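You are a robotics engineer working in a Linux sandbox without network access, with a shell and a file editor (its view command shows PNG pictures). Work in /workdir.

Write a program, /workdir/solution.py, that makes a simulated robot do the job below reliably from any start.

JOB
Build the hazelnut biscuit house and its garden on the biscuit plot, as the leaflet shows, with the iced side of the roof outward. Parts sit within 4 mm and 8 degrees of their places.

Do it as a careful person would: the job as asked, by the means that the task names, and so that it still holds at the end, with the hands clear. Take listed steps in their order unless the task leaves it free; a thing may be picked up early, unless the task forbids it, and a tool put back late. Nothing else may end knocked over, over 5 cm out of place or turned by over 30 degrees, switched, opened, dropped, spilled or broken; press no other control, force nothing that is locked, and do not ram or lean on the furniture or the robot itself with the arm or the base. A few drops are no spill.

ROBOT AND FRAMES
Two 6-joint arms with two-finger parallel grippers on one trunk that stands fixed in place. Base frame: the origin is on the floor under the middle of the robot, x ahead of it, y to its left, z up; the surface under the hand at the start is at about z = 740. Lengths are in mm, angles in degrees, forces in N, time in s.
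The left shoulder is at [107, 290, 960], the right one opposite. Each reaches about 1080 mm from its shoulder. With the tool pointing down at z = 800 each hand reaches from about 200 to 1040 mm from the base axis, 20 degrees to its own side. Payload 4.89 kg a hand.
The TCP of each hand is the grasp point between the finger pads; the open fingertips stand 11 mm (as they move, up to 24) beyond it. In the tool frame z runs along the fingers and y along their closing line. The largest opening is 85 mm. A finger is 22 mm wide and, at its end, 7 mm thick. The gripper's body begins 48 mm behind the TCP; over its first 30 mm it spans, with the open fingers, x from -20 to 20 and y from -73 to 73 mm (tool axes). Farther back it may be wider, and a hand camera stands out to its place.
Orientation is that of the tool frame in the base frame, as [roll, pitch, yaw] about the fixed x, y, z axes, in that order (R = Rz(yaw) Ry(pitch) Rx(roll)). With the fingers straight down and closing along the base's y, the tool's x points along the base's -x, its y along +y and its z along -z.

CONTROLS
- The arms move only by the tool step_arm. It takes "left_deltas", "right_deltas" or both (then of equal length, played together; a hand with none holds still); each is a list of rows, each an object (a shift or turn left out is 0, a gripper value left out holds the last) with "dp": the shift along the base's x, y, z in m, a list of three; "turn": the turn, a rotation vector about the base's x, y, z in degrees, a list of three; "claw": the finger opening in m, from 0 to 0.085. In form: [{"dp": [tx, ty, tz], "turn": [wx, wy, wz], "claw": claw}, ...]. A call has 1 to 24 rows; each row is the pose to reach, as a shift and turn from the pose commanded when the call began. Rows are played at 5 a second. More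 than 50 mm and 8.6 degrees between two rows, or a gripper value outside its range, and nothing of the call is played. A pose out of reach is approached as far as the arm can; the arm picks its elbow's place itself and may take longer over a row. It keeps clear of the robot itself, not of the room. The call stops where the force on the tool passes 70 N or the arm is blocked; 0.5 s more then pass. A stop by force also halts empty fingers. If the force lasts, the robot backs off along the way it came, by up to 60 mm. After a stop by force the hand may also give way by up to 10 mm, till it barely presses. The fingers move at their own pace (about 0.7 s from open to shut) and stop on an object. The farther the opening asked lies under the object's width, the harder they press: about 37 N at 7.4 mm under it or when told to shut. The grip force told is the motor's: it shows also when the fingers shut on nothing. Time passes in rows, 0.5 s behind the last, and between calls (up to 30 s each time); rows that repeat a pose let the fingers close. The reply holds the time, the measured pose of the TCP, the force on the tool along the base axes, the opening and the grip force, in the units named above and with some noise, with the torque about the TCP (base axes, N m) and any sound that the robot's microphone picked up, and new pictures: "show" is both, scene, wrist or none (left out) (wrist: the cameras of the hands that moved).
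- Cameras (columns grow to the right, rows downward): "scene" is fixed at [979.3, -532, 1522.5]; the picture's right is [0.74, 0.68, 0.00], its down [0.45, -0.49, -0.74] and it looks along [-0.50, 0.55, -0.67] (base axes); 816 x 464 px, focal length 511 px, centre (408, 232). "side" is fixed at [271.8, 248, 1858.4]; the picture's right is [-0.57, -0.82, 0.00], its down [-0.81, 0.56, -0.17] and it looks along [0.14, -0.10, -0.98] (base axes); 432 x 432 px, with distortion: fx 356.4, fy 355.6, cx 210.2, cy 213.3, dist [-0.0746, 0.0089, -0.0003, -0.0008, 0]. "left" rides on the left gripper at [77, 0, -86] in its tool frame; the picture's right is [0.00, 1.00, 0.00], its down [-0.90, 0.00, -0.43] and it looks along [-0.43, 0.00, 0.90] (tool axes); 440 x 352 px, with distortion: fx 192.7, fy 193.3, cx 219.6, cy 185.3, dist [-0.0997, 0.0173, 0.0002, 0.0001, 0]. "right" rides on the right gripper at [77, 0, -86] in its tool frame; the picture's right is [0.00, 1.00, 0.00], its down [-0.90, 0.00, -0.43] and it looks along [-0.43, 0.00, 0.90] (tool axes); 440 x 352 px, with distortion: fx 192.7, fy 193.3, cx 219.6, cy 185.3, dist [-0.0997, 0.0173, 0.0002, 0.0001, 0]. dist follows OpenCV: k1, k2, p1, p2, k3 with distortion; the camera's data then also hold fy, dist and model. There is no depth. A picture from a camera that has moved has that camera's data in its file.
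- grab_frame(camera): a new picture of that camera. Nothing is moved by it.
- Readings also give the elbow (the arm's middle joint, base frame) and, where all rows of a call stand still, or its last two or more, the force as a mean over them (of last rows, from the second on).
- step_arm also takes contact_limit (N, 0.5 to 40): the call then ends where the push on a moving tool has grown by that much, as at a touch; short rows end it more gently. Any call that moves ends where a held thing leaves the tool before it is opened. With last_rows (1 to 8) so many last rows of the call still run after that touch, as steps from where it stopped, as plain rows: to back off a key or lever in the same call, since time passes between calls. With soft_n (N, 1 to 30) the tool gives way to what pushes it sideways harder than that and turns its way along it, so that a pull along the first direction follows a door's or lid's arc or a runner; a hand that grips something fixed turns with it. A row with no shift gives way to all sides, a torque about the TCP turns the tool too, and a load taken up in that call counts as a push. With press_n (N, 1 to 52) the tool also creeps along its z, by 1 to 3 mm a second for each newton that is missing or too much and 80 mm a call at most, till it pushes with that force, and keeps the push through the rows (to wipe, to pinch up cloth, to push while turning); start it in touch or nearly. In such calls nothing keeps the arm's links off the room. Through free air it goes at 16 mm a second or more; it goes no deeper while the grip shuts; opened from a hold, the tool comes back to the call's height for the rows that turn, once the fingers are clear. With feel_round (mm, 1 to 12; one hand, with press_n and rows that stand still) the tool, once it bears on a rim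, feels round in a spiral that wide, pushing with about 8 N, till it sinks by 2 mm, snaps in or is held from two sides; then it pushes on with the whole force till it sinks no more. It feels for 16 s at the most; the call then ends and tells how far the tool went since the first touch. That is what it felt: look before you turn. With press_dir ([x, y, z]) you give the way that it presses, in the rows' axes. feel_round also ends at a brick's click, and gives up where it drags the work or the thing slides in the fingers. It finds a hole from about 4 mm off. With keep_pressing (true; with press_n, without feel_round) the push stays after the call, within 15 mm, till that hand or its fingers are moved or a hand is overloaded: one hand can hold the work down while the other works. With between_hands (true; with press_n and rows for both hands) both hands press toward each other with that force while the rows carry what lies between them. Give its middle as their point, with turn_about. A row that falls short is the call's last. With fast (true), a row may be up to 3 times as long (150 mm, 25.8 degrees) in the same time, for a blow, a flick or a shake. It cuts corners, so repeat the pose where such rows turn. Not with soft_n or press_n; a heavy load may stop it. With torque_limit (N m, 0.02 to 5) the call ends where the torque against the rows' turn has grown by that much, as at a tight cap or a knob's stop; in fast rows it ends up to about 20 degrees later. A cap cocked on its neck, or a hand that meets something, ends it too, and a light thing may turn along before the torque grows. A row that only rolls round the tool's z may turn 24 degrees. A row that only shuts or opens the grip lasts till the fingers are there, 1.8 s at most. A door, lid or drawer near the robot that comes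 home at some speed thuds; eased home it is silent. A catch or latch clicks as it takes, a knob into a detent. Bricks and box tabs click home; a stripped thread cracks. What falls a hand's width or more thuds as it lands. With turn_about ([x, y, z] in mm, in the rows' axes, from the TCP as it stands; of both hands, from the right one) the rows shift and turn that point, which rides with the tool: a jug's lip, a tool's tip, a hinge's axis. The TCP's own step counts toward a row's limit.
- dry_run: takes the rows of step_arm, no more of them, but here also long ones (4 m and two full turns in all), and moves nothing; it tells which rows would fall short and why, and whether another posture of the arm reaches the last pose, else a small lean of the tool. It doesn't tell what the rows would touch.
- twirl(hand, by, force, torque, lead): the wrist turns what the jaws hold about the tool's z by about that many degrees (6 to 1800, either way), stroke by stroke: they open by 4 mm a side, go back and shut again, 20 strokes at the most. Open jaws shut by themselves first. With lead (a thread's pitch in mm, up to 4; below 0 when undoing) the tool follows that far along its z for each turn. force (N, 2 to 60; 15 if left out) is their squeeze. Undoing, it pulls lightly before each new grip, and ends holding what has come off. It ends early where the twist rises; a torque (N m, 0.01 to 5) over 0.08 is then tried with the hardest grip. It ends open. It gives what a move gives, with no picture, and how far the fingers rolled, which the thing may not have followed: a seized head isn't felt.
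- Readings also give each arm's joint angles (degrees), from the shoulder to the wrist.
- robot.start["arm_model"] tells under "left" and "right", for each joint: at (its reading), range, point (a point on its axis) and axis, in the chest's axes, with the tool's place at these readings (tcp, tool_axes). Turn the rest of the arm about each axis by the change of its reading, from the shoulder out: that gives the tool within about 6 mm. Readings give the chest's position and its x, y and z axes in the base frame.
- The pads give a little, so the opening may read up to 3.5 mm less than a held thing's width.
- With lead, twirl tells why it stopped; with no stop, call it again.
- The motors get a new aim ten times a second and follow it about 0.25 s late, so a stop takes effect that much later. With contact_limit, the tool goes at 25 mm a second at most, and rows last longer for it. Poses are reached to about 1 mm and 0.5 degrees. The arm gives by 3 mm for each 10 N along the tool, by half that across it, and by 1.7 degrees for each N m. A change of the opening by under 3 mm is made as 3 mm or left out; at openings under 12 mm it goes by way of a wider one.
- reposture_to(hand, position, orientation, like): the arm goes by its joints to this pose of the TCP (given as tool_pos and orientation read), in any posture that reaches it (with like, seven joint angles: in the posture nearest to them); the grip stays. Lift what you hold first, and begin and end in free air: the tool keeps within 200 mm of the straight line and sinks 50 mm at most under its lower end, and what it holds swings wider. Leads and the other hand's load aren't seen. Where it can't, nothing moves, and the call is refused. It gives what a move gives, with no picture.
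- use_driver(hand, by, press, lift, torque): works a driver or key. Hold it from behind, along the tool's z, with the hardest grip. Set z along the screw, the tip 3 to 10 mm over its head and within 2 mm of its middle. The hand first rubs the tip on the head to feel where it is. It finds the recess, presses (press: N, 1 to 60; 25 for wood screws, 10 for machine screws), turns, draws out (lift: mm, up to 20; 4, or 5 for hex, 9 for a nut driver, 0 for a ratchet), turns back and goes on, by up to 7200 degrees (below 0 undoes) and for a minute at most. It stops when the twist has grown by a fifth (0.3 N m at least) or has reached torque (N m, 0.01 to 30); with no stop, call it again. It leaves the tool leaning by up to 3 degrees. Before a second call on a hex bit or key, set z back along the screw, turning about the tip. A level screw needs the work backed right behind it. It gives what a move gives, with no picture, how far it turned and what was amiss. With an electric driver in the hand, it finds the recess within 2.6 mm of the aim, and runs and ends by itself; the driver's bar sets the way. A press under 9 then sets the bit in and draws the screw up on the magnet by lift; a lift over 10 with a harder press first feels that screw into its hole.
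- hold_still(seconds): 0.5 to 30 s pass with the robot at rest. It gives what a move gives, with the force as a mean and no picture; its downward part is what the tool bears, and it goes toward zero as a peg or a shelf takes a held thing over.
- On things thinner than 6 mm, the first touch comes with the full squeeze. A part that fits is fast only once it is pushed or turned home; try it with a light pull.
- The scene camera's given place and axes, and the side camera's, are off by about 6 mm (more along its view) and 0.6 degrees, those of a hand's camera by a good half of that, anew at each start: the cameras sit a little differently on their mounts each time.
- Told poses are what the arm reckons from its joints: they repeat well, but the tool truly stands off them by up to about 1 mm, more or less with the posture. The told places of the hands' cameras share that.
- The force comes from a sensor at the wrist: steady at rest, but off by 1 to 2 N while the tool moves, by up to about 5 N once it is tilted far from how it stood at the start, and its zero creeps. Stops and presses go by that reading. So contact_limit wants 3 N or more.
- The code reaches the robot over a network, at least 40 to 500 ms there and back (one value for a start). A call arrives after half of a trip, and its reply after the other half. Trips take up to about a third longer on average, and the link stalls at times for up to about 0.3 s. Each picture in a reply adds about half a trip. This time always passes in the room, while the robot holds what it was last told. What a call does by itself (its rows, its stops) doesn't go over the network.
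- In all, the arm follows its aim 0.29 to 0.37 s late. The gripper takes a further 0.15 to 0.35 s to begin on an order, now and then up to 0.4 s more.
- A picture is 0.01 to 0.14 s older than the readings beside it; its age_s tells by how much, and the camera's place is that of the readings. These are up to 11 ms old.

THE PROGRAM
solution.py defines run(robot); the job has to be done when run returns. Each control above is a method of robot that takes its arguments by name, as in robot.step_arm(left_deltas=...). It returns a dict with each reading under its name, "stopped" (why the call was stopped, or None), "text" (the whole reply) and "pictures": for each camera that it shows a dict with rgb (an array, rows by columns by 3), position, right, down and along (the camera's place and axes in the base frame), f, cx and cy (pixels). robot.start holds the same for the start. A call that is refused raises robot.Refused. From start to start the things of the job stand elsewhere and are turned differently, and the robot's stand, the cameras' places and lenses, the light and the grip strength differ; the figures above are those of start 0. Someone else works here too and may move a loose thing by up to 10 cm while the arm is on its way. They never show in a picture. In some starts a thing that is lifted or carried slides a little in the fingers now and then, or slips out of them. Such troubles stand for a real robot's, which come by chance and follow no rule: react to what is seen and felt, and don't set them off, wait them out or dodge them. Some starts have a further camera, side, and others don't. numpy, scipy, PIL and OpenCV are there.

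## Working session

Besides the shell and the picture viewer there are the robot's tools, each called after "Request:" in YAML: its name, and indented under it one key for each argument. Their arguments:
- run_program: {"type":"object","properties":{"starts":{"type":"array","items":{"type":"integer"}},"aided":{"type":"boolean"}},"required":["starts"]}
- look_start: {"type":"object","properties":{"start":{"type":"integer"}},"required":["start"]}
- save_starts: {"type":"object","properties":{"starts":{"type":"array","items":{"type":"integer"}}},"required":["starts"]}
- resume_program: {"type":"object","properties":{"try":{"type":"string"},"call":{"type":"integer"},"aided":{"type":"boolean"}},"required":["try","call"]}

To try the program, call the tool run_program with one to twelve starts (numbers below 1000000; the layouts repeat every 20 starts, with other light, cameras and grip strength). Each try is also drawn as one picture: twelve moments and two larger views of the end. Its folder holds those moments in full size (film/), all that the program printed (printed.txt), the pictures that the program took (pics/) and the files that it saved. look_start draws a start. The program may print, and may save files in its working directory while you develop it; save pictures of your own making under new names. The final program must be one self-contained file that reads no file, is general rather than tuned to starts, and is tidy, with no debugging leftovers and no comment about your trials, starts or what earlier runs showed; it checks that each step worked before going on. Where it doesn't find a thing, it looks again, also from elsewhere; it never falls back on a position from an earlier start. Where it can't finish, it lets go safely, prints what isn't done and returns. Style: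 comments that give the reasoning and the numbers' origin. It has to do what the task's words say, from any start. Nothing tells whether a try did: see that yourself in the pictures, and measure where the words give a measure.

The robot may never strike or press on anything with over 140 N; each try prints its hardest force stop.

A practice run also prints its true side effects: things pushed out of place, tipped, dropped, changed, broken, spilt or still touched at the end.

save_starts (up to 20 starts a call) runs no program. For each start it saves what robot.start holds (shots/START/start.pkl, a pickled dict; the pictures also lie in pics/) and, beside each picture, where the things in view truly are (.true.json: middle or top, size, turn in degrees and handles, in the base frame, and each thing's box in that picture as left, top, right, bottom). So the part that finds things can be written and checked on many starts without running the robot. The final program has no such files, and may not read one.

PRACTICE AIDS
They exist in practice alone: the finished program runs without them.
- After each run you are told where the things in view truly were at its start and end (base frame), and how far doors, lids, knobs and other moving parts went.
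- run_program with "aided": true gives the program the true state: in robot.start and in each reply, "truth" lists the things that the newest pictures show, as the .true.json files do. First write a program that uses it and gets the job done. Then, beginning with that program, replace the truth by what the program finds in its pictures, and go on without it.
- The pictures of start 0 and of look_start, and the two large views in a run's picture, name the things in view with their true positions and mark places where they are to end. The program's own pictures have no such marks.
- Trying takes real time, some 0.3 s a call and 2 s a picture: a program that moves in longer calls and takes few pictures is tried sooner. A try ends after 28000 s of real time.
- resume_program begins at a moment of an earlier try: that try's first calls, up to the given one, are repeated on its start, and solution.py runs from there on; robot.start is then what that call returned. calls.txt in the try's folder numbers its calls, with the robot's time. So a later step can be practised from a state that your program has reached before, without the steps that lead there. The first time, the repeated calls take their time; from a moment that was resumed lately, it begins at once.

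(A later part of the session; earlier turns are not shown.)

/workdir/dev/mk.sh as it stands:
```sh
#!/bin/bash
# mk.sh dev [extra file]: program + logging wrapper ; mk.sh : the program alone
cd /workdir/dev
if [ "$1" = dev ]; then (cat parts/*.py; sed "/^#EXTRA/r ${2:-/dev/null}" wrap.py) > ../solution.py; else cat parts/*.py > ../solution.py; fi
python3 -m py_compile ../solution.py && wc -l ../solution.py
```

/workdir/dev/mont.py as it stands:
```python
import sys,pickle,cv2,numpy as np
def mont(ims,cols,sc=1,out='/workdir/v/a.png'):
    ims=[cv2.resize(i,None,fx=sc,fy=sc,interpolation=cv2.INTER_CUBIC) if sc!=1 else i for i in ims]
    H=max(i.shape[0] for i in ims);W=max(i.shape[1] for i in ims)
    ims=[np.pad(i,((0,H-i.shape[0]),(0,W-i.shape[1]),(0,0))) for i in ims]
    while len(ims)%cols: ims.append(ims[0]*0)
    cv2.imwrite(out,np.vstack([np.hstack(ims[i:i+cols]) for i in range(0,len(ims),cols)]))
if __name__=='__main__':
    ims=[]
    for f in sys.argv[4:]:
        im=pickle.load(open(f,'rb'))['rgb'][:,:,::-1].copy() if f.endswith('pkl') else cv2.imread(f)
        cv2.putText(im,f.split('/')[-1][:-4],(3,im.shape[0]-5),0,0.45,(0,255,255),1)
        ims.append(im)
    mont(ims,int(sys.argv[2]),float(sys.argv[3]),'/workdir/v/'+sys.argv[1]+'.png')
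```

```bash
cd /workdir/dev/parts; cat 78_choose.py 80_build.py; cat ../wrap.py ../extra.py
```

```text
# ----------------------------------------------------------------------------- choosing holds

Hold = collections.namedtuple("Hold", "merit hand grasp tool")


def best_first(holds):
    return sorted(holds, key=lambda hold: -hold.merit)


class Planner(Eyes):
    def __init__(self, robot):
        super().__init__(robot)
        self.failed = []                            # tool poses at which a pick has failed

    def placings(self, step, without=()):
        """The holds that fit at a part's place, with room to let go."""
        scene, holds = self.scene, []
        target, obstacles = part(step.kind, scene.plot @ step.release), scene.obstacles(without)
        for grasp, flip in itertools.product(placing_grasps(step), symmetries(target)):
            tool = target.pose @ flip @ grasp.pose
            if tool[2, 2] > -0.5:
                continue
            room = min(obstacles.clearance(tool, grasp.width + slack) for slack in (0, step.slack))
            eye = carry(inverse(scene.plot) @ tool, (90, 0, 0))     # over the plot it sees more of it
            for hand in self.hands:
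                if room >= 0 and self.usable(hand, tool, grasp.width, obstacles, 0):
                    merit = (grasp.merit + min(room, 4) - np.linalg.norm(eye[:2]) / 100
                             - hand.strain(tool, moved(tool, (0, 0, step.entry + 45))))
                    holds += [Hold(merit, hand, grasp, tool)] * bool(np.isfinite(merit))
        return best_first(holds)

    def picks(self, body, grasps):
        """The holds, of those given with their turned twins, that fit on a part where it is: (given, hold)."""
        obstacles, picks = self.scene.obstacles([body]), []
        for given, flip in itertools.product(grasps, symmetries(body)):
            grasp = given.turned(flip)
            tool = body.pose @ grasp.pose
            if tool[2, 2] > -0.45 or obstacles.clearance(tool, grasp.width) < 0.3:
                continue
            down, *above = (obstacles.clearance(grasp.backed(tool, by), grasp.open) for by in (0, 4, 18, 35))
            if min(down, *above) < 0.3:
                continue
            failures = sum(abs(tool - old)[:3, :3].max() < 0.15 and np.linalg.norm((tool - old)[:3, 3]) < 8
                           for old in self.failed)
            for hand in self.hands:
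                if self.usable(hand, tool, grasp.open, obstacles, 0):
                    merit = (min(*above, 4) - 3 * failures + hand.sign * tool[1, 3] / 200
                             - hand.strain(tool, grasp.backed(tool, 60)))
                    picks += [(given, Hold(merit, hand, grasp, tool))] * bool(np.isfinite(merit))
        return picks

    def direct(self, bodies, placings):
        """The best spare part that one hand can both pick and place: (part, pick, placing), or None."""
        choices = []
        for body in bodies:
            for given, pick in self.picks(body, list(dict.fromkeys(placing.grasp for placing in placings))):
                for placing in (p for p in placings if p.grasp is given and p.hand is pick.hand):
                    way = pick.hand.stance(placing.tool) - pick.hand.stance(pick.tool)
                    effort = (np.linalg.norm(way[:2]) + 3 * abs(way[5])) / 200
                    choices.append((placing.merit + pick.merit - effort, body, pick, placing))
        return max(choices, key=lambda choice: choice[0])[1:] if choices else None

    def rescues(self, body):
        """All holds that fit on a fallen part."""
        return best_first(pick._replace(merit=pick.merit + pick.grasp.merit - 4 * pick.tool[2, 2])
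                          for _, pick in self.picks(body, rescue_grasps(body.kind)))

    def clearing(self, body, picks):
        """How to lay a part flat at a roomy spot nearby: (pick, the tool's pose there), or None."""
        obstacles, flat = self.scene.obstacles([body]), laid_flat(body)
        points = carry(flat.pose, thinned(body.shape.core, 150))
        offsets = grid(span(300, 10), span(300, 10), [0])
        cells = obstacles.cells(points + offsets[:, None])
        under = obstacles.heights(0)[cells]
        level = under.max(1)
        costs = (level - np.percentile(under, 35, axis=1) + 100 * (obstacles.margins()[cells] == 0).mean(1)
                 + np.linalg.norm(offsets, axis=1) / 30 + (level - TABLE) / 10
                 + sum(np.minimum(obstacles.heights(margin)[cells].max(1) - level, 25) for margin in (16, 35)) / 2)
        for k, pick in itertools.product(np.argsort(costs)[:20], picks[:10]):
            lift = level[k] - carry(flat.pose, body.shape.points)[:, 2].min()
            tool = moved(flat.pose @ pick.grasp.pose, offsets[k] + UP * lift)
            if self.usable(pick.hand, tool, pick.grasp.open, obstacles, 0) and pick.hand.strain(tool) < 4:
                return pick, tool
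        return None

    def relay(self, body, picks, placings):
        """How one hand picks up a fallen part and the other takes it over: (pick, give, take, placing), or None."""
        pairs = [(pick, placing.grasp.turned(flip), placing) for pick in picks[:60] for placing in placings[:40]
                 for flip in symmetries(body) if pick.hand is not placing.hand]
        pairs = [(pick, grasp, placing) for pick, grasp, placing in pairs
                 if -0.75 < pick.grasp.pose[:3, 2] @ grasp.pose[:3, 2] < 0.7]        # 45 to 140 degrees apart
        pairs.sort(key=lambda pair: -pair[0].merit - pair[2].merit / 2)
        room = functools.lru_cache(None)(room_beside)
        for least in (6, 3):
            fitting = (pair for pair in pairs[:2500] if room(pair[0].grasp, pair[1]) >= least)
            for pick, grasp, placing in itertools.islice(fitting, 12):
                pose = self.meeting(body, pick, grasp, placing)
                if pose is not None:
                    return (pick, pick._replace(tool=pose @ pick.grasp.pose),
                            Hold(0, placing.hand, grasp, pose @ grasp.pose), placing)
        return None

    def meeting(self, body, pick, grasp, placing):
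        """The part's pose for a handover: low over a free spot, each hand leaning in from its own side."""
        giver, taker, obstacles = pick.hand, placing.hand, self.scene.obstacles([body])
        heights, hazard = obstacles.heights(15), obstacles.hazards()
        a, b = pick.grasp.pose[:3, 2], grasp.pose[:3, 2]
        middle, across = unit(a + b), unit(a - b)
        own = frame(body.shape.centre, np.c_[across, np.cross(middle, across), middle])
        upright = frame(axes=[[0, taker.sign, 0], [taker.sign, 0, 0], [0, 0, -1]])
        outline = thinned(body.shape.points, 80)
        cloud = np.vstack([outline] + [carry(g.pose, gripper_points(g.open)[::4]) for g in (pick.grasp, grasp)])
        spots, options = grid(np.arange(380, 760, 40), span(400, 40), [0]), []
        for roll, pitch, yaw in itertools.product(span(15, 15), span(20, 20), span(70, 35)):
            pose = turn(z=yaw) @ turn(roll) @ turn(y=pitch) @ upright @ inverse(own)
            points = carry(pose, cloud) + spots[:, None]
            cells = obstacles.cells(points)
            lifts = (heights[cells] + 22 - points[..., 2]).max(1)
            costs = ((lifts + points[:, :80, 2].min(1) - TABLE) / 25 + hazard[cells][:, :80].mean(1)
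                     + cdist(spots[:, :2], [pick.tool[:2, 3], placing.tool[:2, 3]]).sum(1) / 300
                     + (abs(roll) + abs(pitch) + abs(yaw) / 2) / 40)
            options += [(costs[k], moved(pose, spots[k] + (0, 0, lifts[k]))) for k in np.argsort(costs)[:30]]
        for _, pose in sorted(options, key=lambda option: option[0])[:500:2]:
            give, take = pose @ pick.grasp.pose, pose @ grasp.pose
            if (giver.strain(give) < 3 and taker.strain(take) < 3 and self.apart(taker, take, give) > 20
                    and all(self.usable(hand, tool @ shift(z=-back), 40, obstacles, 8)
                            for hand, tool in ((giver, give), (taker, take)) for back in (0, 100))
                    and self.can_meet(giver, give, taker, take)):
                return pose
        return None

    def can_meet(self, giver, give, taker, take):
        """Asks the robot whether its parked arms can come to these poses, one after the other."""
        def line(hand, pose):
            return list(stance_poses(np.linspace(hand.stance(), hand.stance(pose), 9)[1:]))

        first = line(giver, give) + [give] * 9
        second = [taker.pose] * 8 + line(taker, take @ shift(z=-70)) + [take]
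        return "fall short" not in self.robot.dry_run(**giver.rows(first), **taker.rows(second))["text"]


def room_beside(give, take):
    """The least gap between two hands on one part, as the one comes and the other leaves."""
    def gap(standing, width, moving, ways):
        hand = [Body("hand", shape, standing.pose) for shape in gripper_shapes(round(width))]
        near = Obstacles(hand, -1e4, np.zeros((1, 3)))
        return min(near.clearance(moving.backed(moving.pose, by), moving.open) for by in ways)

    least = gap(give, give.width, take, (0,))
    return least if least < 3 else min(least, gap(give, give.width, take, (15, 35)),
                                       gap(take, take.width, give, (0, 12, 30)))


# ----------------------------------------------------------------------------- building

# Where to try, across and along the pads, after landing on a rim.  Slots are 1 mm wider than the
# panels and their tabs are chamfered lengthwise; the rods have half a millimetre all round.
PANEL_PROBES = [(0, 0), (0, 0), (0.7, 0), (-0.7, 0), (0, 1.2), (0, -1.2), (1.4, 0), (-1.4, 0), (0.9, 1.5),
                (-0.9, -1.5), (0.9, -1.5), (-0.9, 1.5), (2.1, 0), (-2.1, 0), (0, 3), (0, -3), (0, 0)]
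ROD_PROBES = [(0, 0), (0, 1.1), (0, -1.1), (0.9, 0.55), (-0.9, -0.55), (0.9, -0.55), (-0.9, 0.55), (0, 0),
              *ring(0, 0, 2.0, 10), (0, 0), *ring(0, 0, 3.0, 14)]
# The squeeze that is enough for the hollow wafer rods, and how far under their width the jaws may be asked.
GRIPS = {"roll": (0.75, 1.3), "chimney": (1.9, 1.6)}


class Builder(Planner):
    def grip(self, hand, kind, grasp):
        """Closes the jaws a little more at each try, till they hold the part lightly.

        Asked a millimetre under a thing's width they give 2 to 5 N.  From about 1.4 mm on they may
        give eight times that, and biscuit dents at 27 N: so only weak jaws are asked for more.
        """
        enough, most = GRIPS.get(kind, (3.0, 3.5))
        under, last = 1.0, -1.0
        while True:
            hand.fingers(grasp.width - under)
            if hand.squeeze < last + 0.5:           # the first tries also push the part to the middle
                under += 0.25
            last = hand.squeeze
            if last > enough or under > most:
                hand.firmness = last
                return last > enough / 2 and hand.opening < grasp.width + 3
            hand.fingers(grasp.open)

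    def seize(self, hold, body):
        """Looks closely at a part, in a rack, loose or in the other hand, then comes down on it and grips it."""
        scene, (_, hand, grasp, tool) = self.scene, hold
        screens = self.other(hand).bodies()[1:] if self.other(hand).load else []
        rack, entry = scene.rack_of(body)
        views = self.close_views(hand, tool, grasp.open)
        self.failed.append(tool)
        fit = self.fit_spare(views, body, screens) if views else None
        if fit is None or fit.support < 0.3:
            if fit is None or screens or (rack is not None and self.rack_has_moved(rack)):
                raise Trouble(f"the {body.kind} is not seen where it should be")
            raise Astray(f"the {body.kind} is not where it was", body)
        seen, obstacles = body.at(fit.pose), scene.among(scene.bodies([body]) + screens)
        if body.kind == "roof" and entry is not None and icing(views, seen, obstacles.bodies) < -0.05:
            entry.pose = entry.pose @ turn(z=180)
            raise Trouble("the roof panel faces the other way")
        if body in scene.loose:
            body.pose = seen.pose = settled(seen, obstacles).pose
        tool = seen.pose @ grasp.pose
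        if obstacles.clearance(tool, grasp.open) < -1:
            raise Trouble(f"there is no room for the fingers at the {body.kind}")
        above = grasp.backed(tool, grasp.stand_off(body.kind))
        if screens:
            hand.straight(above @ shift(z=-15), above, claw=grasp.open)
        else:
            self.travel(hand, above, grasp.open)
        hand.feel((tool, 20), limit=5)
        if np.linalg.norm((hand.pose - tool)[:3, 3]) > 2:
            hand.straight(above)
            raise Trouble(f"the fingers met something on their way to the {body.kind}")
        if not self.grip(hand, body.kind, grasp):
            hand.fingers(grasp.open)
            hand.straight(above)
            raise Trouble(f"the {body.kind} was not gripped")
        self.failed.pop()
        # The pads square the part up; only within their plane does it stay as it stood.
        meant = inverse(grasp.pose)
        by, spin = between(meant, inverse(hand.pose) @ seen.pose)
        hand.load, hand.home = part(body.kind, moved(meant, by * (1, 0, 1), spin * (0, 1, 0))), hand.pose
        scene.take(body)

    def pick(self, hold, body):
        """Grips a part and lifts it: straight up, unless it lies under something."""
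        hand, loose = hold.hand, body in self.scene.loose
        self.seize(hold, body)
        obstacles, points = self.scene.obstacles(), carry(hand.held.pose, body.shape.points)

        def room(way):
            return way[2] + sum(min(3.0, obstacles.clearance(moved(hand.pose, by * way), hand.opening),
                                    *(other.distance(points + by * way).min() for other in obstacles.bodies))
                                for by in (5, 12, 22, 35))

        ways = [UP, -hand.pose[:3, 2]] + [unit(np.append(aside, 1)) for aside in ring(0, 0, 1, 8)]
        hand.straight(moved(hand.pose, (max(ways, key=room) if loose else UP) * max(hand.depth + 13, 30)), speed=60)

    def hand_over(self, give, take):
        giver = give.hand
        self.bring(giver, give.tool)
        self.seize(take, giver.held)
        giver.fingers(give.grasp.open)
        clear = give.grasp.backed(giver.pose, give.grasp.stand_off(take.hand.load.kind) + 10)
        giver.straight(clear, clear @ shift(z=-70), speed=80)

    def fetch(self, step):
        """Gets a spare part into a hand so that it can be placed; fallen ones first, as they lie in the way."""
        scene = self.scene
        spares = [body for body in scene.spares() if body.kind == step.kind]
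        fallen = [body for body in spares if body in scene.loose][:1]
        placings = self.placings(step, fallen)
        choice = self.direct(fallen or spares, placings)
        if choice is not None:
            body, pick, placing = choice
            self.pick(pick, body)
            return placing
        if not fallen:
            raise Trouble(f"no hold fits on the {step.kind}")
        return self.rescue(fallen[0], placings)

    def rescue(self, body, placings):
        """Passes a fallen part from hand to hand; if it lies too cramped for that, moves it first."""
        for hand in self.hands:
            self.park(hand)
        picks = self.rescues(body)
        choice = self.relay(body, picks, placings)
        if choice is not None:
            pick, give, take, placing = choice
            self.pick(pick, body)
            self.hand_over(give, take)
            return placing
        choice = self.clearing(body, picks)
        if choice is None:
            raise Astray(f"no hold fits on the {body.kind}", body)
        pick, spot = choice
        self.pick(pick, body)
        pick.hand.home = spot
        raise Trouble(f"the {body.kind} has to be laid down at a better spot")

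    def insert(self, hand, step, target):
        """Lowers the held part into its place; where it lands on a rim, it tries a little to the side."""
        out, shut, guessed = self.scene.plot[:3, :3] @ step.way_out, hand.opening, 0.0
        # The camera of the other hand can tell how a panel sits in the fingers, but the dark door
        # hardly shows against them.
        watched = step.kind not in RODS and step.kind != "door"

        def left():
            # A roof panel that lands on its pegs gives way by prying the jaws apart, 2.4 mm for each one.
            pried = 2.4 * max(hand.opening - shut, 0) if step.kind == "roof" else 0
            return (hand.held.pose - target)[:3, 3] @ out + pried

        for a, b in ROD_PROBES if step.kind in RODS else PANEL_PROBES:
            goal = target @ inverse(hand.load.pose)
            goal = moved(goal, a * goal[:3, 1] + b * unit(np.cross(goal[:3, 1], out)))
            # Slowly where the rim would be met, since a hard touch pushes the part up between the pads.
            hand.feel((moved(goal, out * (step.entry + 3)), 20), (moved(goal, out * (step.entry - 2.5)), 5),
                      (moved(goal, -out * (1.5 + min(abs(guessed), 3))), 12), limit=3)
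            if left() < min(2.0, step.entry / 4) or step.entry == 0:
                return
            if step.kind == "roof":
                hand.straight(moved(hand.pose, out * (step.entry + 4)), speed=40)
                self.watch(hand)
                continue
            measured = watched and self.watch(hand)
            if not measured and left() > step.entry - 2.5:
                # Taken for the rim, the touch tells how far the part has slid.
                guessed += left() - step.entry
                hand.load.pose = inverse(hand.pose) @ moved(hand.held.pose, out * (step.entry - left()))
            elif 2 < left() < step.entry - 2.5:
                hand.feel((moved(hand.pose, -out * (left() + 1)), 10), limit=8)
                if measured:
                    self.watch(hand)
            if left() < 2.5:
                return
            hand.straight(moved(hand.pose, out * max(step.entry + 3 - left(), 12)), speed=40)
        raise Trouble(f"the {step.name} does not go in")

    def let_go(self, hand, slack):
        depth = hand.depth
        hand.fingers(hand.opening + slack)
        hand.straight(hand.pose @ shift(z=-depth - 12), speed=40)

    def put_down(self, hand):
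        """Sets a held part down where it was gripped, or under that spot, and counts it as lost."""
        try:
            hand.straight(moved(hand.pose, UP * (hand.depth + 20)), speed=60)
            self.bring(hand, moved(hand.home, UP * 30))
        except Astray:
            raise
        except Trouble as trouble:
            print(f"Setting the {hand.load.kind} down where the hand is: {trouble}.")
        lowest = carry(hand.held.pose, hand.load.shape.points)[:, 2].min()
        hand.feel((moved(hand.pose, UP * (TABLE - lowest)), 15), limit=3)
        self.scene.lost.append(hand.held)
        self.let_go(hand, 7)

    def free_hands(self):
        for hand in self.hands:
            if hand.load is not None:
                self.put_down(hand)
        for hand in self.hands:
            if hand.opening < 78:
                hand.fingers(hand.opening + 5)
            self.back_off(hand)

    def build(self, step):
        scene, plan = self.scene, step.after(self.scene.built)
        _, hand, grasp, tool = self.fetch(plan)
        # The symmetric twin of the place that suits this hold, and the part as that twin sees it.
        target = inverse(scene.plot) @ tool @ inverse(grasp.pose)
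        hand.load.pose = min((hand.load.pose @ flip for flip in symmetries(hand.load)),
                             key=lambda pose: abs((pose @ grasp.pose)[:3, :3] - np.eye(3)).sum())
        above = scene.plot[:3, :3] @ step.way_out * (plan.entry + max(hand.depth + 5, 16))
        self.bring(hand, moved(scene.plot @ target @ inverse(hand.load.pose), above))
        if not self.sight_plot([hand.view()], [hand.held]):
            self.put_down(hand)
            self.seek_plot()
            raise Trouble("the plot was not where it should be")
        self.insert(hand, plan, scene.plot @ target)
        tool = hand.pose
        self.let_go(hand, plan.slack)
        scene.built[step] = step.place
        self.review(self.close_views(hand, tool, grasp.open), step)

    def work(self):
        """Does the leaflet's steps in their order; a part that falls is found and picked up again."""
        scene, troubles, upset, reviews = self.scene, collections.Counter(), False, 0
        searches = collections.Counter()
        while True:
            step = next((step for step in STEPS if step not in scene.built), None)
            try:
                if upset:
                    self.free_hands()
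                    upset = False
                if scene.lost:
                    searches[scene.lost[-1]] += 1
                    if searches[scene.lost[-1]] > 3:
                        return
                    self.find(scene.lost[-1], searches[scene.lost[-1]] - 1)
                elif step is not None:
                    troubles[step] += 1
                    if troubles[step] > 10:
                        return
                    self.build(step)
                elif reviews < 2:
                    reviews += 1
                    views = self.look_about(carry(scene.plot, (0, 0, 30)), 270, 38, 45 * reviews)
                    self.sight_plot(views)
                    self.review(views)
                    if not scene.lost:
                        return
                else:
                    return
            except Trouble as trouble:
                print(f"{'Review' if step is None else step.name.capitalize()}: {trouble}.")
                if isinstance(trouble, Astray):
                    scene.mislay(trouble.body)
                troubles["freeing"] += upset
                if troubles["freeing"] > 10:
                    return
                upset = True


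def run(robot):
    builder = Builder(robot)
    try:
        builder.survey()
        builder.work()
        for hand in builder.hands:
            builder.park(hand)
    except Trouble as trouble:
        print(f"Stopped: {trouble}.")
    missing = [step.name for step in STEPS if step not in builder.scene.built]
    print("Not done: " + ", ".join(missing) + "." if missing else "The house and its garden are built.")
# development wrapper: logging and recording around the real program
import sys, pickle, traceback, time, os
np.set_printoptions(precision=2, suppress=True, linewidth=200)
LOG=open('log.txt','w'); EVENTS=[]; STATE={}
def log(*a):
    b=STATE.get('b'); print('%7.1f'%(b.hands[0].readings['clock'] if b else 0),*a,file=LOG); LOG.flush()
def snapshot(b):
    s=b.scene
    return dict(plot=s.plot,built={k.name:v for k,v in s.built.items()},racks=list(s.racks),packed=[[(x.kind,x.pose) for x in p] for p in s.packed],
                loose=[(x.kind,x.pose) for x in s.loose],lost=[(x.kind,x.pose) for x in s.lost],mounts=[h.mount for h in b.hands],tints=[h.tint for h in b.hands],loads=[h.load and (h.load.kind,h.load.pose) for h in b.hands])
def callers(n=4):
    return [f.name for f in traceback.extract_stack()[:-2] if f.name not in ('wrapped','<listcomp>','<genexpr>')][-n:]
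class Proxy:
    def __init__(s,r): s.r=r; s.start=r.start; s.Refused=r.Refused; s.n=0
    def __getattr__(s,name):
        def wrapped(**kw):
            rep=getattr(s.r,name)(**kw); s.n+=1
            if name=='step_arm':
                side='left' if 'left_deltas' in kw else 'right'; rows=kw[side+'_deltas']
                log('   #%d'%s.n,side[0],'/'.join(callers(3)),len(rows),'dp',np.array(rows[-1]['dp'])*1000,{k:v for k,v in kw.items() if 'deltas' not in k} or '','->',np.array(rep[side+'_tool_pos']),np.array(rep[side+'_orientation']),'F',np.array(rep[side+'_force']),'w',rep[side+'_gripper_width'],rep[side+'_gripper_force'],rep['stopped'] or '', [l for l in rep['text'].split('\n') if 'sound' in l or 'heard' in l] or '')
            if rep.get('pictures'):
                b=STATE['b']
                for cam,p in rep['pictures'].items():
                    q=dict(p); q['rgb']=cv2.imencode('.png',np.asarray(p['rgb'],np.uint8))[1].tobytes()
                    EVENTS.append(dict(call=s.n,cam=cam,picture=q,readings={k:v for k,v in b.hands[0].readings.items() if k not in('pictures','arm_model','text','truth')},truth=rep.get('truth'),state=snapshot(b),by=callers(),step=STATE.get('step')))
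                    STATE['truth']=rep.get('truth')
                    log('   #%d'%s.n,'picture',len(EVENTS)-1,cam,'/'.join(callers()))
            return rep
        return wrapped
def patch(cls,name,after=None,before=None):
    old=getattr(cls,name)
    def wrapped(self,*a,**k):
        if before: before(self,*a,**k)
        r=old(self,*a,**k)
        if after: after(r,self,*a,**k)
        return r
    setattr(cls,name,wrapped)
patch(Arms,'__init__',after=lambda r,b,*a:STATE.update(b=b))
patch(Builder,'build',before=lambda b,step,*a:(STATE.update(step=step.name),log('=====',step.name)))
patch(Fit,'refine',after=lambda r,f,*a,**k:log('  fit',callers(3),f.first[0].kind,len(f.first),'step',f.step[:6],f.step[6:] if f.step[6:].any() else '','sup %.2f seen %.0f'%(f.support,f.seen)) if 'locate' not in callers(3) else None)
patch(Trouble,'__init__',before=lambda t,*a:log('!!!!! TROUBLE',a[0]) if a[0]!='out of reach' or 'direct' not in callers(6) else None)
_print=print
def print(*a,**k):
    if k: _print(*a,**k)
    else: log('NOTE',*a); STATE['notes']=STATE.get('notes',0)+1; _print(*a) if STATE['notes']<1 or a[0][:3] in('Not','The','EXC','Sto') and 'is not seen' not in a[0] else None
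_icing=icing
def icing(*a):
    r=_icing(*a); log('  icing',r); return r
TRUE={'wall':'biscuit wall','roof':'roof panel','foot':'fir tree foot','crown':'fir tree crown','post':'gate post','fence':'biscuit fence'}
def _accepted(r,b,views,lost,seen):
    t=[np.array(x['centre'])-seen.centre for x in STATE.get('truth') or [] if x['name']==TRUE.get(seen.kind,seen.kind)]
    log('NOTE found',seen.kind,seen.centre.round(),'up',seen.pose[2,:3].round(2),'err',min(t,key=np.linalg.norm).round(1) if t else None,'pictures to',len(EVENTS)-1)
patch(Eyes,'accept',after=_accepted)
patch(Planner,'relay',after=lambda r,b,*a:log('NOTE relay',r and (r[0].hand.side,round(r[0].grasp.width,1),r[0].grasp.approach.round(1),r[1].tool[:3,3].round())))
#EXTRA
_run=run
def run(robot):
    try: _run(Proxy(robot))
    except BaseException:
        log(traceback.format_exc()); print('EXC at',STATE.get('step'),traceback.format_exc()[-300:])
    finally:
        if STATE.get('given'): _print('given up',STATE['given'])
        pickle.dump(dict(events=EVENTS,start={k:v for k,v in robot.start.items() if k!='pictures'}),open('events.pkl','wb'))
# simulated drops
DROP_P=0.75; FIRST=0
_rng=np.random.default_rng(int.from_bytes(os.urandom(4),'little')); SCHED={'t':None,'done':set()}
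def _plan_drop(b,step):
    SCHED['t']=None
    if step.name not in SCHED['done']:
        SCHED['done'].add(step.name)
        if _rng.random()<DROP_P: SCHED['t']=_rng.uniform(0.6,7.0)
patch(Builder,'build',before=_plan_drop)
_follow=Hand.follow
def follow(self,poses,claw=None,**options):
    if self.load is None or SCHED['t'] is None or 'let_go' in callers(5): return _follow(self,poses,claw,**options)
    t=len(poses)*.2*(0.4 if options else 1)
    if t<SCHED['t']:
        SCHED['t']-=t; return _follow(self,poses,claw,**options)
    k=int(SCHED['t']/t*len(poses)); SCHED['t']=None; w=self.opening
    if k>20:
        if not _follow(self,poses[:k-4],claw,**options): return False
        poses=poses[k-4:]; k=4
    rows=self.rows(poses[:k+3]); key=self.side+'_deltas'
    for r in rows[key][max(k-1,0):]: r['claw']=min(w+4,85)/1000
    log('NOTE SIMULATED DROP',callers(4),k,len(poses))
    self.readings.update(self.robot.step_arm(**rows,**options))
    body,self.load=self.held,None
    self.fingers(w+5)
    raise Astray(f"the {body.kind} slipped out of the fingers", body)
Hand.follow=follow
NEEDS={'wall':('doorway gable','window gable','roof','roll'),'doorway gable':('roof','roll'),'window gable':('roof','roll'),'roof':('roll',),'foot':('crown',)}
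_work=Builder.work
def work(b):
    for _ in range(6):
        _work(b); s=b.scene
        todo=[x for x in STEPS if x not in s.built]
        if not todo: return
        log('NOTE GIVEN UP',todo[0].name); STATE.setdefault('given',[]).append(todo[0].name)
        for x in todo:
            if x is todo[0] or x.kind in NEEDS.get(todo[0].kind,()): STEPS.remove(x)
        for x in s.loose: x.kind='junk '+x.kind if 'junk' not in x.kind else x.kind
        s.lost.clear(); SCHED['t']=None
        try: b.free_hands()
        except Trouble: pass
        s.lost.clear()
Builder.work=work
```

```bash
cd /workdir/dev; ./mk.sh dev; cat dv.py; cat bs.py; cat nt.py; cat lg.sh
```

```text
2247 ../solution.py
import sys,glob,pickle,json,time
import numpy as np, cv2
np.set_printoptions(precision=2,suppress=True,linewidth=170)
_src=''.join(open(f).read() for f in sorted(glob.glob('/workdir/dev/parts/*.py')))
exec(compile(_src,'/workdir/dev/all.py','exec'))
open('/workdir/dev/all.py','w').write(_src)
sys.path.insert(0,'/workdir/dev')
from mont import mont
def L(f): return pickle.load(open(f if f.startswith('/') else '/workdir/runs/'+f+'.pkl','rb'))
def toolpose(r,h): return frame(r[h+'_tool_pos'],Rotation.from_euler('xyz',r[h+'_orientation'],degrees=True).as_matrix())
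def oldview(f,mounts=None):
    p=L(f); r=p['reading']
    h=min(('left','right'),key=lambda h:np.linalg.norm(carry(toolpose(r,h),[77,0,-86])-p['position']))
    v=View(p,np.eye(4) if mounts is None else mounts[h],[(toolpose(r,h),r[h+'_gripper_width'])]); v.hand=h; v.reading=r; v.truth=p.get('truth')
    return v
def canvas(v,sc=3,mask=False):
    im=np.clip(v.rgb,0,255).astype(np.uint8)[:,:,::-1].copy()
    if mask: im[v.clear<.5,0]=140
    return cv2.resize(im,None,fx=sc,fy=sc,interpolation=cv2.INTER_CUBIC)
def dots(im,uv,sc=3,col=(255,0,0),r=1):
    for u in uv:
        if abs(u).max()<2000: cv2.circle(im,tuple(int(x) for x in np.round(((u+.5)*sc-.5)*16)),r*16,col,-1,cv2.LINE_AA,4)
def wire(im,v,b,others=(),sc=3,col=(255,0,0)):
    P=carry(b.pose,b.shape.points); o=v.pose[:3,3]; d=P-o; n=np.linalg.norm(d,axis=1)
    dep,_=first_hits([b]+[x for x in others if x is not b],o,d/n[:,None])
    dots(im,v.project(P[dep>n-2]),sc,col)
def rect(v,T,ur,vr,S=5,g=10):
    a,b=np.meshgrid(np.arange(ur[0],ur[1],1/S),np.arange(vr[1],vr[0],-1/S))
    m=v.project(carry(T,np.stack([a,b,0*a],-1))).astype(np.float32)
    im=cv2.remap(np.clip(v.rgb,0,255).astype(np.uint8)[:,:,::-1],m,None,cv2.INTER_LANCZOS4)
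    if g:
        ov=im.copy()
        for x in range(int(np.ceil(ur[0]/g))*g,ur[1],g): cv2.line(ov,(int((x-ur[0])*S),0),(int((x-ur[0])*S),im.shape[0]),(255,0,0),1)
        for y in range(int(np.ceil(vr[0]/g))*g,vr[1],g): cv2.line(ov,(0,int((vr[1]-y)*S)),(im.shape[1],int((vr[1]-y)*S)),(255,0,0),1)
        im=cv2.addWeighted(im,.7,ov,.3,0)
        for x in range(int(np.ceil(ur[0]/(2*g)))*2*g,ur[1],2*g): cv2.putText(im,str(x),(int((x-ur[0])*S)+2,12),0,.4,(0,0,255))
        for y in range(int(np.ceil(vr[0]/(2*g)))*2*g,vr[1],2*g): cv2.putText(im,str(y),(2,int((vr[1]-y)*S)-2),0,.4,(0,0,255))
    return im
def truthframes(truth):
    g=lambda n:sorted([np.array(t['centre']) for t in truth if t['name']==n],key=lambda c:c[0])
    w=g('biscuit wall')[0];gw=g('window gable')[0]
    ya=np.degrees(np.arctan2(gw[1]-w[1],gw[0]-w[0])); ca=(w+gw)/2
    cr=g('fir tree crown'); po=g('gate post')
    cc=(cr[0]+cr[1])/2
    d=cc-po[0]; yb=np.degrees(np.arctan2(d[1],d[0])-np.arctan2(-80,255))
    pl=[t for t in truth if t['name']=='biscuit plot'][0]
    return shift(*pl['centre'][:2],760)@turn(z=pl['yaw']),shift(ca[0],ca[1],748)@turn(z=ya),shift(cc[0],cc[1],748)@turn(z=yb)@shift(-127.5)
def truthof(s): return json.load(open(glob.glob(f'/workdir/shots/{s%20}/pics/*scene.true.json')[0]))['things']
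def rackparts(A,B):
    S=lambda x,y,z: shift(x,y,z)@turn(z=-90)
    a=[('wall',S(-127.5,0,9)),('wall',S(-76.5,0,9)),('roof',S(-25.5,0,48.5)),('roof',S(25.5,0,48.5)),('doorway gable',S(76.5,0,0)),('window gable',S(127.5,0,0)),('chimney',S(97,-102,9))]
    b=[('roll',shift(-127.5,-32,16)@turn(90)),('door',S(-76.5,-35,9)),('post',S(-127.5,80,9)),('post',S(-76.5,80,9))]+[(k,S(x,y,z)) for k,x,z in (('fence',-25.5,9),('fence',25.5,9),('foot',76.5,9),('crown',127.5,0)) for y in (-50,50)]
    return [part(k,A@T) for k,T in a],[part(k,B@T) for k,T in b]
def pixrays(v,step=1):
    H,W=v.rgb.shape[:2]; uv=grid(np.arange(0,H,step),np.arange(0,W,step))[:,::-1]
    K=np.array([[v.focal[0],0,v.middle[0]],[0,v.focal[1],v.middle[1]],[0,0,1]])
    n=cv2.undistortPointsIter(np.ascontiguousarray(uv).reshape(-1,1,2),K,v.distortion,None,None,(3,30,1e-9)).reshape(-1,2)
    return unit(np.c_[n,np.ones(len(n))])@v.pose[:3,:3].T,(len(range(0,H,step)),len(range(0,W,step)))
class Ev:
    """recorded pictures of a run with the builder's state"""
    def __init__(s,run):
        d=pickle.load(open(glob.glob(f'/workdir/runs/{run}/events.pkl')[0],'rb')); s.ev=d['events']; s.start=d['start']
    def view(s,i,mount=None):
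        e=s.ev[i]; p=dict(e['picture']); p['rgb']=cv2.imdecode(np.frombuffer(p['rgb'],np.uint8),1); h=e['cam']; r=e['readings']
        if h not in('left','right'): return View(p)
        k=int(h=='left')
        v=View(p,e['state']['mounts'][k] if mount is None else mount,[(toolpose(r,h),r[h+'_gripper_width'])],e['state']['tints'][k]); v.tool=toolpose(r,h); v.hand=h
        ld=e['state']['loads'][k]; v.load=ld and part(ld[0],v.tool@ld[1]); v.truth=e['truth']; v.e=e
        return v
    def scene(s,i):
        st=s.ev[i]['state']; sc=Scene(); sc.plot=st['plot']; sc.racks=list(st['racks'])
        sc.built={[x for x in STEPS if x.name==k][0]:v for k,v in st['built'].items()}
        sc.packed=[[part(*x) for x in p] for p in st['packed']]; sc.loose=[Body(x[0],SHAPES[x[0].replace('junk ','')],x[1]) for x in st['loose']]; sc.lost=[part(*x) for x in st.get('lost',[])]
        return sc
    def draw(s,i,sc=2,wires=True,mask=False):
        v=s.view(i); im=canvas(v,sc,mask); bs=s.scene(i).bodies()+([v.load] if getattr(v,'load',None) else [])
        if wires:
            for b in bs:
                if b.kind not in('rack','board'): wire(im,v,b,bs,sc,(255,0,0))
        cv2.putText(im,f"{i} {s.ev[i]['step']} {s.ev[i]['by'][-3:-1]}",(5,18),0,.55,(0,0,255),2)
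        return im
def sheet(ims,cols,name):
    h=max(i.shape[0] for i in ims); w=max(i.shape[1] for i in ims); rows=(len(ims)+cols-1)//cols
    out=np.zeros((rows*h,cols*w,3),np.uint8)
    for k,i in enumerate(ims): out[k//cols*h:k//cols*h+i.shape[0],k%cols*w:k%cols*w+i.shape[1]]=i
    cv2.imwrite(f'/workdir/v/{name}.png',out)
def put(h,pose,w):
    j=np.zeros(7); j[h.real]=h.solve(pose)
    h.readings.update({h.side+'_tool_pos':pose[:3,3],h.side+'_orientation':Rotation.from_matrix(pose[:3,:3]).as_euler('xyz',degrees=True),h.side+'_gripper_width':w,h.side+'_joint angles':j})
class Fake:
    def __init__(s,start): s.start=start
    def dry_run(s,**k): return {'text':'ok'}
    class Refused(Exception): pass
def builder(E,i):
    b=Builder(Fake(E.start)); b.scene=E.scene(i); b.hands[0].readings.update(E.ev[i]['readings']); st=E.ev[i]['state']
    for h,m,t,l in zip(b.hands,st['mounts'],st['tints'],st['loads']): h.mount=m; h.tint=t; h.load=l and part(*l)
    return b
def crops(views,body,known,sc=3,half=None,wires=True):
    ims=[]
    for v in views:
        im=canvas(v,sc)
        if wires:
            for p in pieces([body]): wire(im,v,p,known,sc)
        h=half or int(sc*(body.shape.radius+12)*v.focal[0]/np.linalg.norm(body.centre-v.pose[:3,3]))
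        c=((v.project(body.centre)+.5)*sc); 
        ims.append(cv2.resize(cv2.getRectSubPix(im,(2*h,2*h),(float(c[0]),float(c[1]))),(250,250),interpolation=cv2.INTER_AREA))
    return ims
_EV={}
def case(a):
    """builder at the moment after a find; the found part is loose"""
    r,i=a.split(':'); i=int(i); r=r.replace('s','_start')
    if r not in _EV: _EV.clear(); _EV[r]=retint(Ev(r))
    E=_EV[r]; b=builder(E,min(i+1,len(E.ev)-1)); sc=b.scene
    body=([x for x in sc.lost+sc.loose if 'junk' not in x.kind] or sc.loose)[-1]
    if body in sc.lost: sc.lost.remove(body); sc.loose.append(body)
    body.kind=body.kind.replace('junk ','')
    for h in b.hands: put(h,stance_poses([350, 430 * h.sign, TABLE + 360, 0, 0, 0])[0],85); h.load=None
    step=[s for s in STEPS if s.name==E.ev[i]['step']][0]
    return E,b,body,step.after(sc.built)
def retint(E):
    """sets the tints in an older recording"""
    if np.any(E.ev[-1]['state']['tints']): return E
    T=[]
    for h in ('right','left'):
        js=[j for j,e in enumerate(E.ev[:20]) if 'calibrate' in e['by'] and e['cam']==h]
        T.append(colour_cast([E.view(j) for j in js],E.scene(min(20,len(E.ev)-1)).bodies()))
    for e in E.ev: e['state']['tints']=T
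    return E
# bs.py case... : search again in the recorded first-round views of a find
from dv import *
def findviews(E,i):
    j=i
    while 'find' in E.ev[j-1]['by'] and E.ev[j-1]['step']==E.ev[i]['step'] and i-j<9: j-=1
    return j,[E.view(k) for k in range(j,min(j+5,i+1))]
def fill(views,body,known):
    out=[]
    for p in pieces([body]):
        P=carry(p.pose,p.shape.core); L=[]
        for v in views:
            s=P-v.pose[:3,3]; px=v.project(P); m=(first_hits(known,v.pose[:3,3],unit(s))[0]>np.linalg.norm(s,axis=1))&(lookup(v.clear,px)>.9)
            L.append(lookup(v.likeness(p.shape.colour),px)[m])
        L=np.concatenate(L); out.append(L.mean() if len(L) else 0)
    return np.array(out)
if __name__=='__main__':
  ims=[]
  for a in sys.argv[1:]:
    E,b,body,step=case(a); j,vs=findviews(E,int(a.split(':')[1])); sc=E.scene(j); lost=sc.lost[-1]; known=sc.bodies(); t=time.time()
    G=Votes(vs,lost.kind,known,lost.centre[:2],170).guesses(); F=[match(vs,g,known) for g in [lost]+G]
    print(a,lost.kind,len(vs),'%.0fs'%(time.time()-t),' | '.join('%s %.2f/%.0f f%s'%(part(lost.kind,f.pose).centre.round(),f.support,f.seen,fill(vs,part(lost.kind,f.pose),known)) for f in sorted(F,key=worth)[::-1][:3]))
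    best=part(lost.kind,max(F,key=worth).pose); ims+=crops(vs[:1]+vs[2:3],best,known,2,half=130)
  sheet([cv2.resize(x,(200,200),interpolation=cv2.INTER_AREA) for x in ims],6,'a')
# nt.py run... : notes per step
import sys,re,glob
for r in sys.argv[1:]:
  for d in sorted(glob.glob('/workdir/runs/'+r)):
    out=d.split('/')[-1]; last=None; prev=None; n=0
    for l in open(d+'/log.txt'):
        m=re.search(r'===== (.*)',l); t=l.split()[0].split('.')[0] if l.split() else ''
        if m:
            if m.group(1)!=last: out+='\n%s %s:'%(t,m.group(1))
            last=m.group(1); continue
        m=re.search(r'NOTE (.*)',l)
        if m:
            s=m.group(1)
            s=re.sub(r'^[A-Z][a-z ]+: ','',s); s=re.sub(r'np.float64|array|the |[\[\]()\']','',s); s=re.sub(r' +',' ',s)
            if s.startswith('SIMULATED'): s='DROP@'+('ins' if 'insert' in s else 'bring' if 'bring' in s else 'lift'); prev='x'; out+=' '+s; skip=1; continue
            if 'slipped' in s and prev=='x': prev=None; continue
            m=re.match(r'found (.*?) (\d+)\. (-?\d+)\. (\d+)\. up ?(\S+) (\S+) (\S+) ?err ?(.*?) ?pictures to (\d+)',s)
            if m:
                e=m.group(8); e='' if e=='None' else ' e%.0f'%sum(float(x)**2 for x in e.split())**.5
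                s='F%s(z%s y%.1f%s)'%(m.group(9),m.group(4),abs(float(m.group(6))),e)
            m=re.match(r'relay (\w)\w+, (\S+), ?(\S+)',s)
            if m: s='R0' if s=='relay None' else 'R%s%s/%s'%m.groups()
            s=re.sub(r'(doorway |window )?(gable|wall|roof|door|roll|chimney|foot|crown|fence|post)\b ?','',s) if 'GIVEN' not in s and 'not seen at' not in s else s
            s=s.replace('fingers met something on their way to','MET').replace('has to be laid down at a better spot','RELOC').replace('is not found','NF').replace('no hold fits on','NOHOLD').replace('is not seen where it should be','UNSEEN').replace('was not gripped','NOGRIP').replace('there is no room for fingers at','NOROOM').replace('slipped out of fingers','SLIP').replace('is not where it was','GONE').replace('does not go in','NOTIN').replace('is not seen at its place','AMISS').replace('relay None','R0').rstrip('. ')
            if s==prev: out+='+'
            else: out+=' '+s
            prev=s
    print(out)
#!/bin/bash
# lg.sh run from to : compact log between two robot times
awk -v a=$2 -v b=${3:-99999} '$1+0>=a && $1+0<=b && $1 ~ /^[0-9.]+$/' /workdir/runs/$1/log.txt | sed -E "s/\[ +/[/g; s/ +/ /g; s#/along/follow##; s#/follow##; s/\{'contact_limit': ([0-9.]+)\}/L\1/; s/'//g; s/dp \[[^]]*\] //; s/stopped in row ([0-9]+) \([a-z ]*\): the force on the tool changed.*/TOUCH \1/" | { [ -n "$F" ] && cat || grep -v " fit "; } | cut -c1-${W:-190}
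```

Request:
run_program:
  starts: [103,106,107,110]

```text
start 103: the program ran to its end; ended at 839 s after 425 calls; force stops 0; side effects: none; picture: runs/024_start103/film.png
truly, at the start (base frame, mm): biscuit plot middle [515.0, -67.0, 750.0], turned -97.0 degrees; biscuit wall middle [370.0, -409.0, 785.0], turned -82.0 degrees; window gable middle [623.0, -375.0, 808.0], turned -82.0 degrees; roof panel middle [522.0, -388.0, 796.0], turned 74.0 degrees; fir tree foot middle [575.0, 285.0, 775.0], turned -90.0 degrees; fir tree crown middle [626.0, 285.0, 786.0], turned -90.0 degrees; gate post middle [422.0, 315.0, 776.0], turned -90.0 degrees; biscuit wall middle [420.0, -402.0, 785.0], turned -82.0 degrees; doorway gable middle [572.0, -382.0, 808.0], turned -82.0 degrees; roof panel middle [471.0, -395.0, 796.0], turned 74.0 degrees; fir tree foot middle [575.0, 185.0, 775.0], turned -90.0 degrees; fir tree crown middle [626.0, 185.0, 786.0], turned -90.0 degrees; gate post middle [371.0, 315.0, 776.0], turned -90.0 degrees; biscuit fence middle [524.0, 285.0, 768.0], turned -90.0 degrees; biscuit fence middle [524.0, 185.0, 768.0], turned -90.0 degrees; biscuit fence middle [473.0, 285.0, 768.0], turned -90.0 degrees
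truly, at the end (base frame, mm): biscuit plot middle [515.0, -68.0, 750.0], turned -97.0 degrees; biscuit wall middle [537.0, -22.0, 788.0], turned -7.0 degrees; window gable middle [577.0, -75.0, 820.0], turned -97.0 degrees; roof panel middle [537.0, -31.0, 847.0], turned -97.0 degrees; fir tree foot middle [589.0, 36.0, 779.0], turned -97.0 degrees; fir tree crown middle [588.0, 36.0, 798.0], turned -7.0 degrees; gate post middle [419.0, -29.0, 778.0], turned -142.0 degrees; biscuit wall middle [525.0, -117.0, 788.0], turned -7.0 degrees; doorway gable middle [485.0, -63.0, 820.0], turned -97.0 degrees; roof panel middle [526.0, -107.0, 847.0], turned 83.0 degrees; fir tree foot middle [561.0, -186.0, 779.0], turned -97.0 degrees; fir tree crown middle [561.0, -185.0, 798.0], turned -7.0 degrees; gate post middle [413.0, -81.0, 778.0], turned -142.0 degrees; biscuit fence middle [426.0, 29.0, 771.0], turned -97.0 degrees; biscuit fence middle [406.0, -139.0, 771.0], turned -97.0 degrees; biscuit fence middle [498.0, 68.0, 771.0], turned -7.0 degrees
The house and its garden are built.

start 106: the program ran to its end; ended at 1421 s after 613 calls; force stops 0; side effects: none; picture: runs/024_start106/film.png
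truly, at the start (base frame, mm): biscuit plot middle [497.0, 46.0, 750.0], turned -11.0 degrees; biscuit wall middle [371.0, -248.0, 785.0], turned -86.0 degrees; window gable middle [625.0, -231.0, 808.0], turned -86.0 degrees; roof panel middle [524.0, -238.0, 796.0], turned 71.0 degrees; fir tree foot middle [583.0, 387.0, 775.0], turned -94.0 degrees; fir tree crown middle [634.0, 383.0, 786.0], turned -94.0 degrees; gate post middle [432.0, 428.0, 776.0], turned -94.0 degrees; biscuit wall middle [422.0, -245.0, 785.0], turned -86.0 degrees; doorway gable middle [574.0, -234.0, 808.0], turned -86.0 degrees; roof panel middle [473.0, -241.0, 796.0], turned 71.0 degrees; fir tree foot middle [575.0, 287.0, 775.0], turned -94.0 degrees; fir tree crown middle [626.0, 283.0, 786.0], turned -94.0 degrees; gate post middle [382.0, 432.0, 776.0], turned -94.0 degrees; biscuit fence middle [532.0, 391.0, 768.0], turned -94.0 degrees; biscuit fence middle [525.0, 291.0, 768.0], turned -94.0 degrees; biscuit fence middle [481.0, 394.0, 768.0], turned -94.0 degrees
truly, at the end (base frame, mm): biscuit plot middle [497.0, 46.0, 750.0], turned -11.0 degrees; biscuit wall middle [452.0, 71.0, 788.0], turned -101.0 degrees; window gable middle [508.0, 106.0, 820.0], turned -11.0 degrees; roof panel middle [536.0, 54.0, 847.0], turned 169.0 degrees; fir tree foot middle [399.0, 126.0, 779.0], turned -11.0 degrees; fir tree crown middle [399.0, 126.0, 798.0], turned -101.0 degrees; gate post middle [453.0, -47.0, 778.0], turned -101.0 degrees; biscuit wall middle [547.0, 52.0, 788.0], turned -101.0 degrees; doorway gable middle [490.0, 17.0, 820.0], turned -11.0 degrees; roof panel middle [461.0, 69.0, 847.0], turned -11.0 degrees; fir tree foot middle [619.0, 84.0, 779.0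], turned -11.0 degrees; fir tree crown middle [619.0, 84.0, 798.0], turned -101.0 degrees; gate post middle [504.0, -57.0, 778.0], turned -100.0 degrees; biscuit fence middle [621.0, -13.0, 771.0], turned -101.0 degrees; biscuit fence middle [563.0, -67.0, 771.0], turned -11.0 degrees; biscuit fence middle [362.0, 38.0, 771.0], turned -101.0 degrees
The house and its garden are built.

start 107: the program ran to its end; ended at 869 s after 413 calls; force stops 0; side effects: none; picture: runs/024_start107/film.png
truly, at the start (base frame, mm): biscuit plot middle [518.0, -85.0, 750.0], turned -15.0 degrees; biscuit wall middle [380.0, -462.0, 785.0], turned -72.0 degrees; window gable middle [622.0, -383.0, 808.0], turned -72.0 degrees; roof panel middle [525.0, -415.0, 796.0], turned 85.0 degrees; fir tree foot middle [575.0, 285.0, 775.0], turned -90.0 degrees; fir tree crown middle [626.0, 285.0, 786.0], turned -90.0 degrees; gate post middle [422.0, 315.0, 776.0], turned -90.0 degrees; biscuit wall middle [428.0, -446.0, 785.0], turned -72.0 degrees; doorway gable middle [574.0, -399.0, 808.0], turned -72.0 degrees; roof panel middle [477.0, -430.0, 796.0], turned 85.0 degrees; fir tree foot middle [575.0, 185.0, 775.0], turned -90.0 degrees; fir tree crown middle [626.0, 185.0, 786.0], turned -90.0 degrees; gate post middle [371.0, 315.0, 776.0], turned -90.0 degrees; biscuit fence middle [524.0, 285.0, 768.0], turned -90.0 degrees; biscuit fence middle [524.0, 185.0, 768.0], turned -90.0 degrees; biscuit fence middle [473.0, 285.0, 768.0], turned -90.0 degrees
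truly, at the end (base frame, mm): biscuit plot middle [518.0, -85.0, 750.0], turned -15.0 degrees; biscuit wall middle [475.0, -58.0, 788.0], turned -105.0 degrees; window gable middle [533.0, -27.0, 820.0], turned -15.0 degrees; roof panel middle [484.0, -60.0, 847.0], turned -15.0 degrees; fir tree foot middle [426.0, 3.0, 779.0], turned -15.0 degrees; fir tree crown middle [426.0, 2.0, 798.0], turned -105.0 degrees; gate post middle [467.0, -175.0, 778.0], turned -105.0 degrees; biscuit wall middle [568.0, -84.0, 788.0], turned -105.0 degrees; doorway gable middle [508.0, -115.0, 820.0], turned -15.0 degrees; roof panel middle [557.0, -82.0, 847.0], turned 165.0 degrees; fir tree foot middle [641.0, -56.0, 779.0], turned -15.0 degrees; fir tree crown middle [641.0, -57.0, 798.0], turned -105.0 degrees; gate post middle [517.0, -188.0, 778.0], turned -106.0 degrees; biscuit fence middle [636.0, -154.0, 771.0], turned -106.0 degrees; biscuit fence middle [574.0, -203.0, 771.0], turned -15.0 degrees; biscuit fence middle [381.0, -83.0, 771.0], turned -105.0 degrees
The house and its garden are built.

start 110: the program ran to its end; ended at 904 s after 436 calls; force stops 0; side effects: none; picture: runs/024_start110/film.png
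truly, at the start (base frame, mm): biscuit plot middle [481.0, -22.0, 750.0], turned -91.0 degrees; biscuit wall middle [371.0, -328.0, 785.0], turned -87.0 degrees; window gable middle [626.0, -316.0, 808.0], turned -87.0 degrees; roof panel middle [524.0, -321.0, 796.0], turned 70.0 degrees; fir tree foot middle [575.0, 335.0, 775.0], turned -90.0 degrees; fir tree crown middle [626.0, 335.0, 786.0], turned -90.0 degrees; gate post middle [422.0, 365.0, 776.0], turned -90.0 degrees; biscuit wall middle [422.0, -326.0, 785.0], turned -87.0 degrees; doorway gable middle [575.0, -319.0, 808.0], turned -87.0 degrees; roof panel middle [473.0, -323.0, 796.0], turned 70.0 degrees; fir tree foot middle [575.0, 235.0, 775.0], turned -90.0 degrees; fir tree crown middle [626.0, 235.0, 786.0], turned -90.0 degrees; gate post middle [371.0, 365.0, 776.0], turned -90.0 degrees; biscuit fence middle [524.0, 335.0, 768.0], turned -90.0 degrees; biscuit fence middle [524.0, 235.0, 768.0], turned -90.0 degrees; biscuit fence middle [473.0, 335.0, 768.0], turned -90.0 degrees
truly, at the end (base frame, mm): biscuit plot middle [481.0, -22.0, 750.0], turned -91.0 degrees; biscuit wall middle [496.0, 25.0, 788.0], turned -1.0 degrees; window gable middle [542.0, -23.0, 820.0], turned -91.0 degrees; roof panel middle [494.0, -61.0, 847.0], turned 89.0 degrees; fir tree foot middle [543.0, 88.0, 779.0], turned -90.0 degrees; fir tree crown middle [544.0, 89.0, 798.0], turned -1.0 degrees; gate post middle [380.0, -47.0, 778.0], turned -136.0 degrees; biscuit wall middle [495.0, -71.0, 788.0], turned -1.0 degrees; doorway gable middle [450.0, -21.0, 820.0], turned -91.0 degrees; roof panel middle [497.0, 16.0, 847.0], turned -91.0 degrees; fir tree foot middle [540.0, -135.0, 779.0],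 turned -90.0 degrees; fir tree crown middle [540.0, -134.0, 798.0], turned 0.0 degrees; gate post middle [381.0, 5.0, 778.0], turned -135.0 degrees; biscuit fence middle [383.0, 64.0, 771.0], turned -91.0 degrees; biscuit fence middle [380.0, -106.0, 771.0], turned -91.0 degrees; biscuit fence middle [449.0, 111.0, 771.0], turned 0.0 degrees
The house and its garden are built.
```

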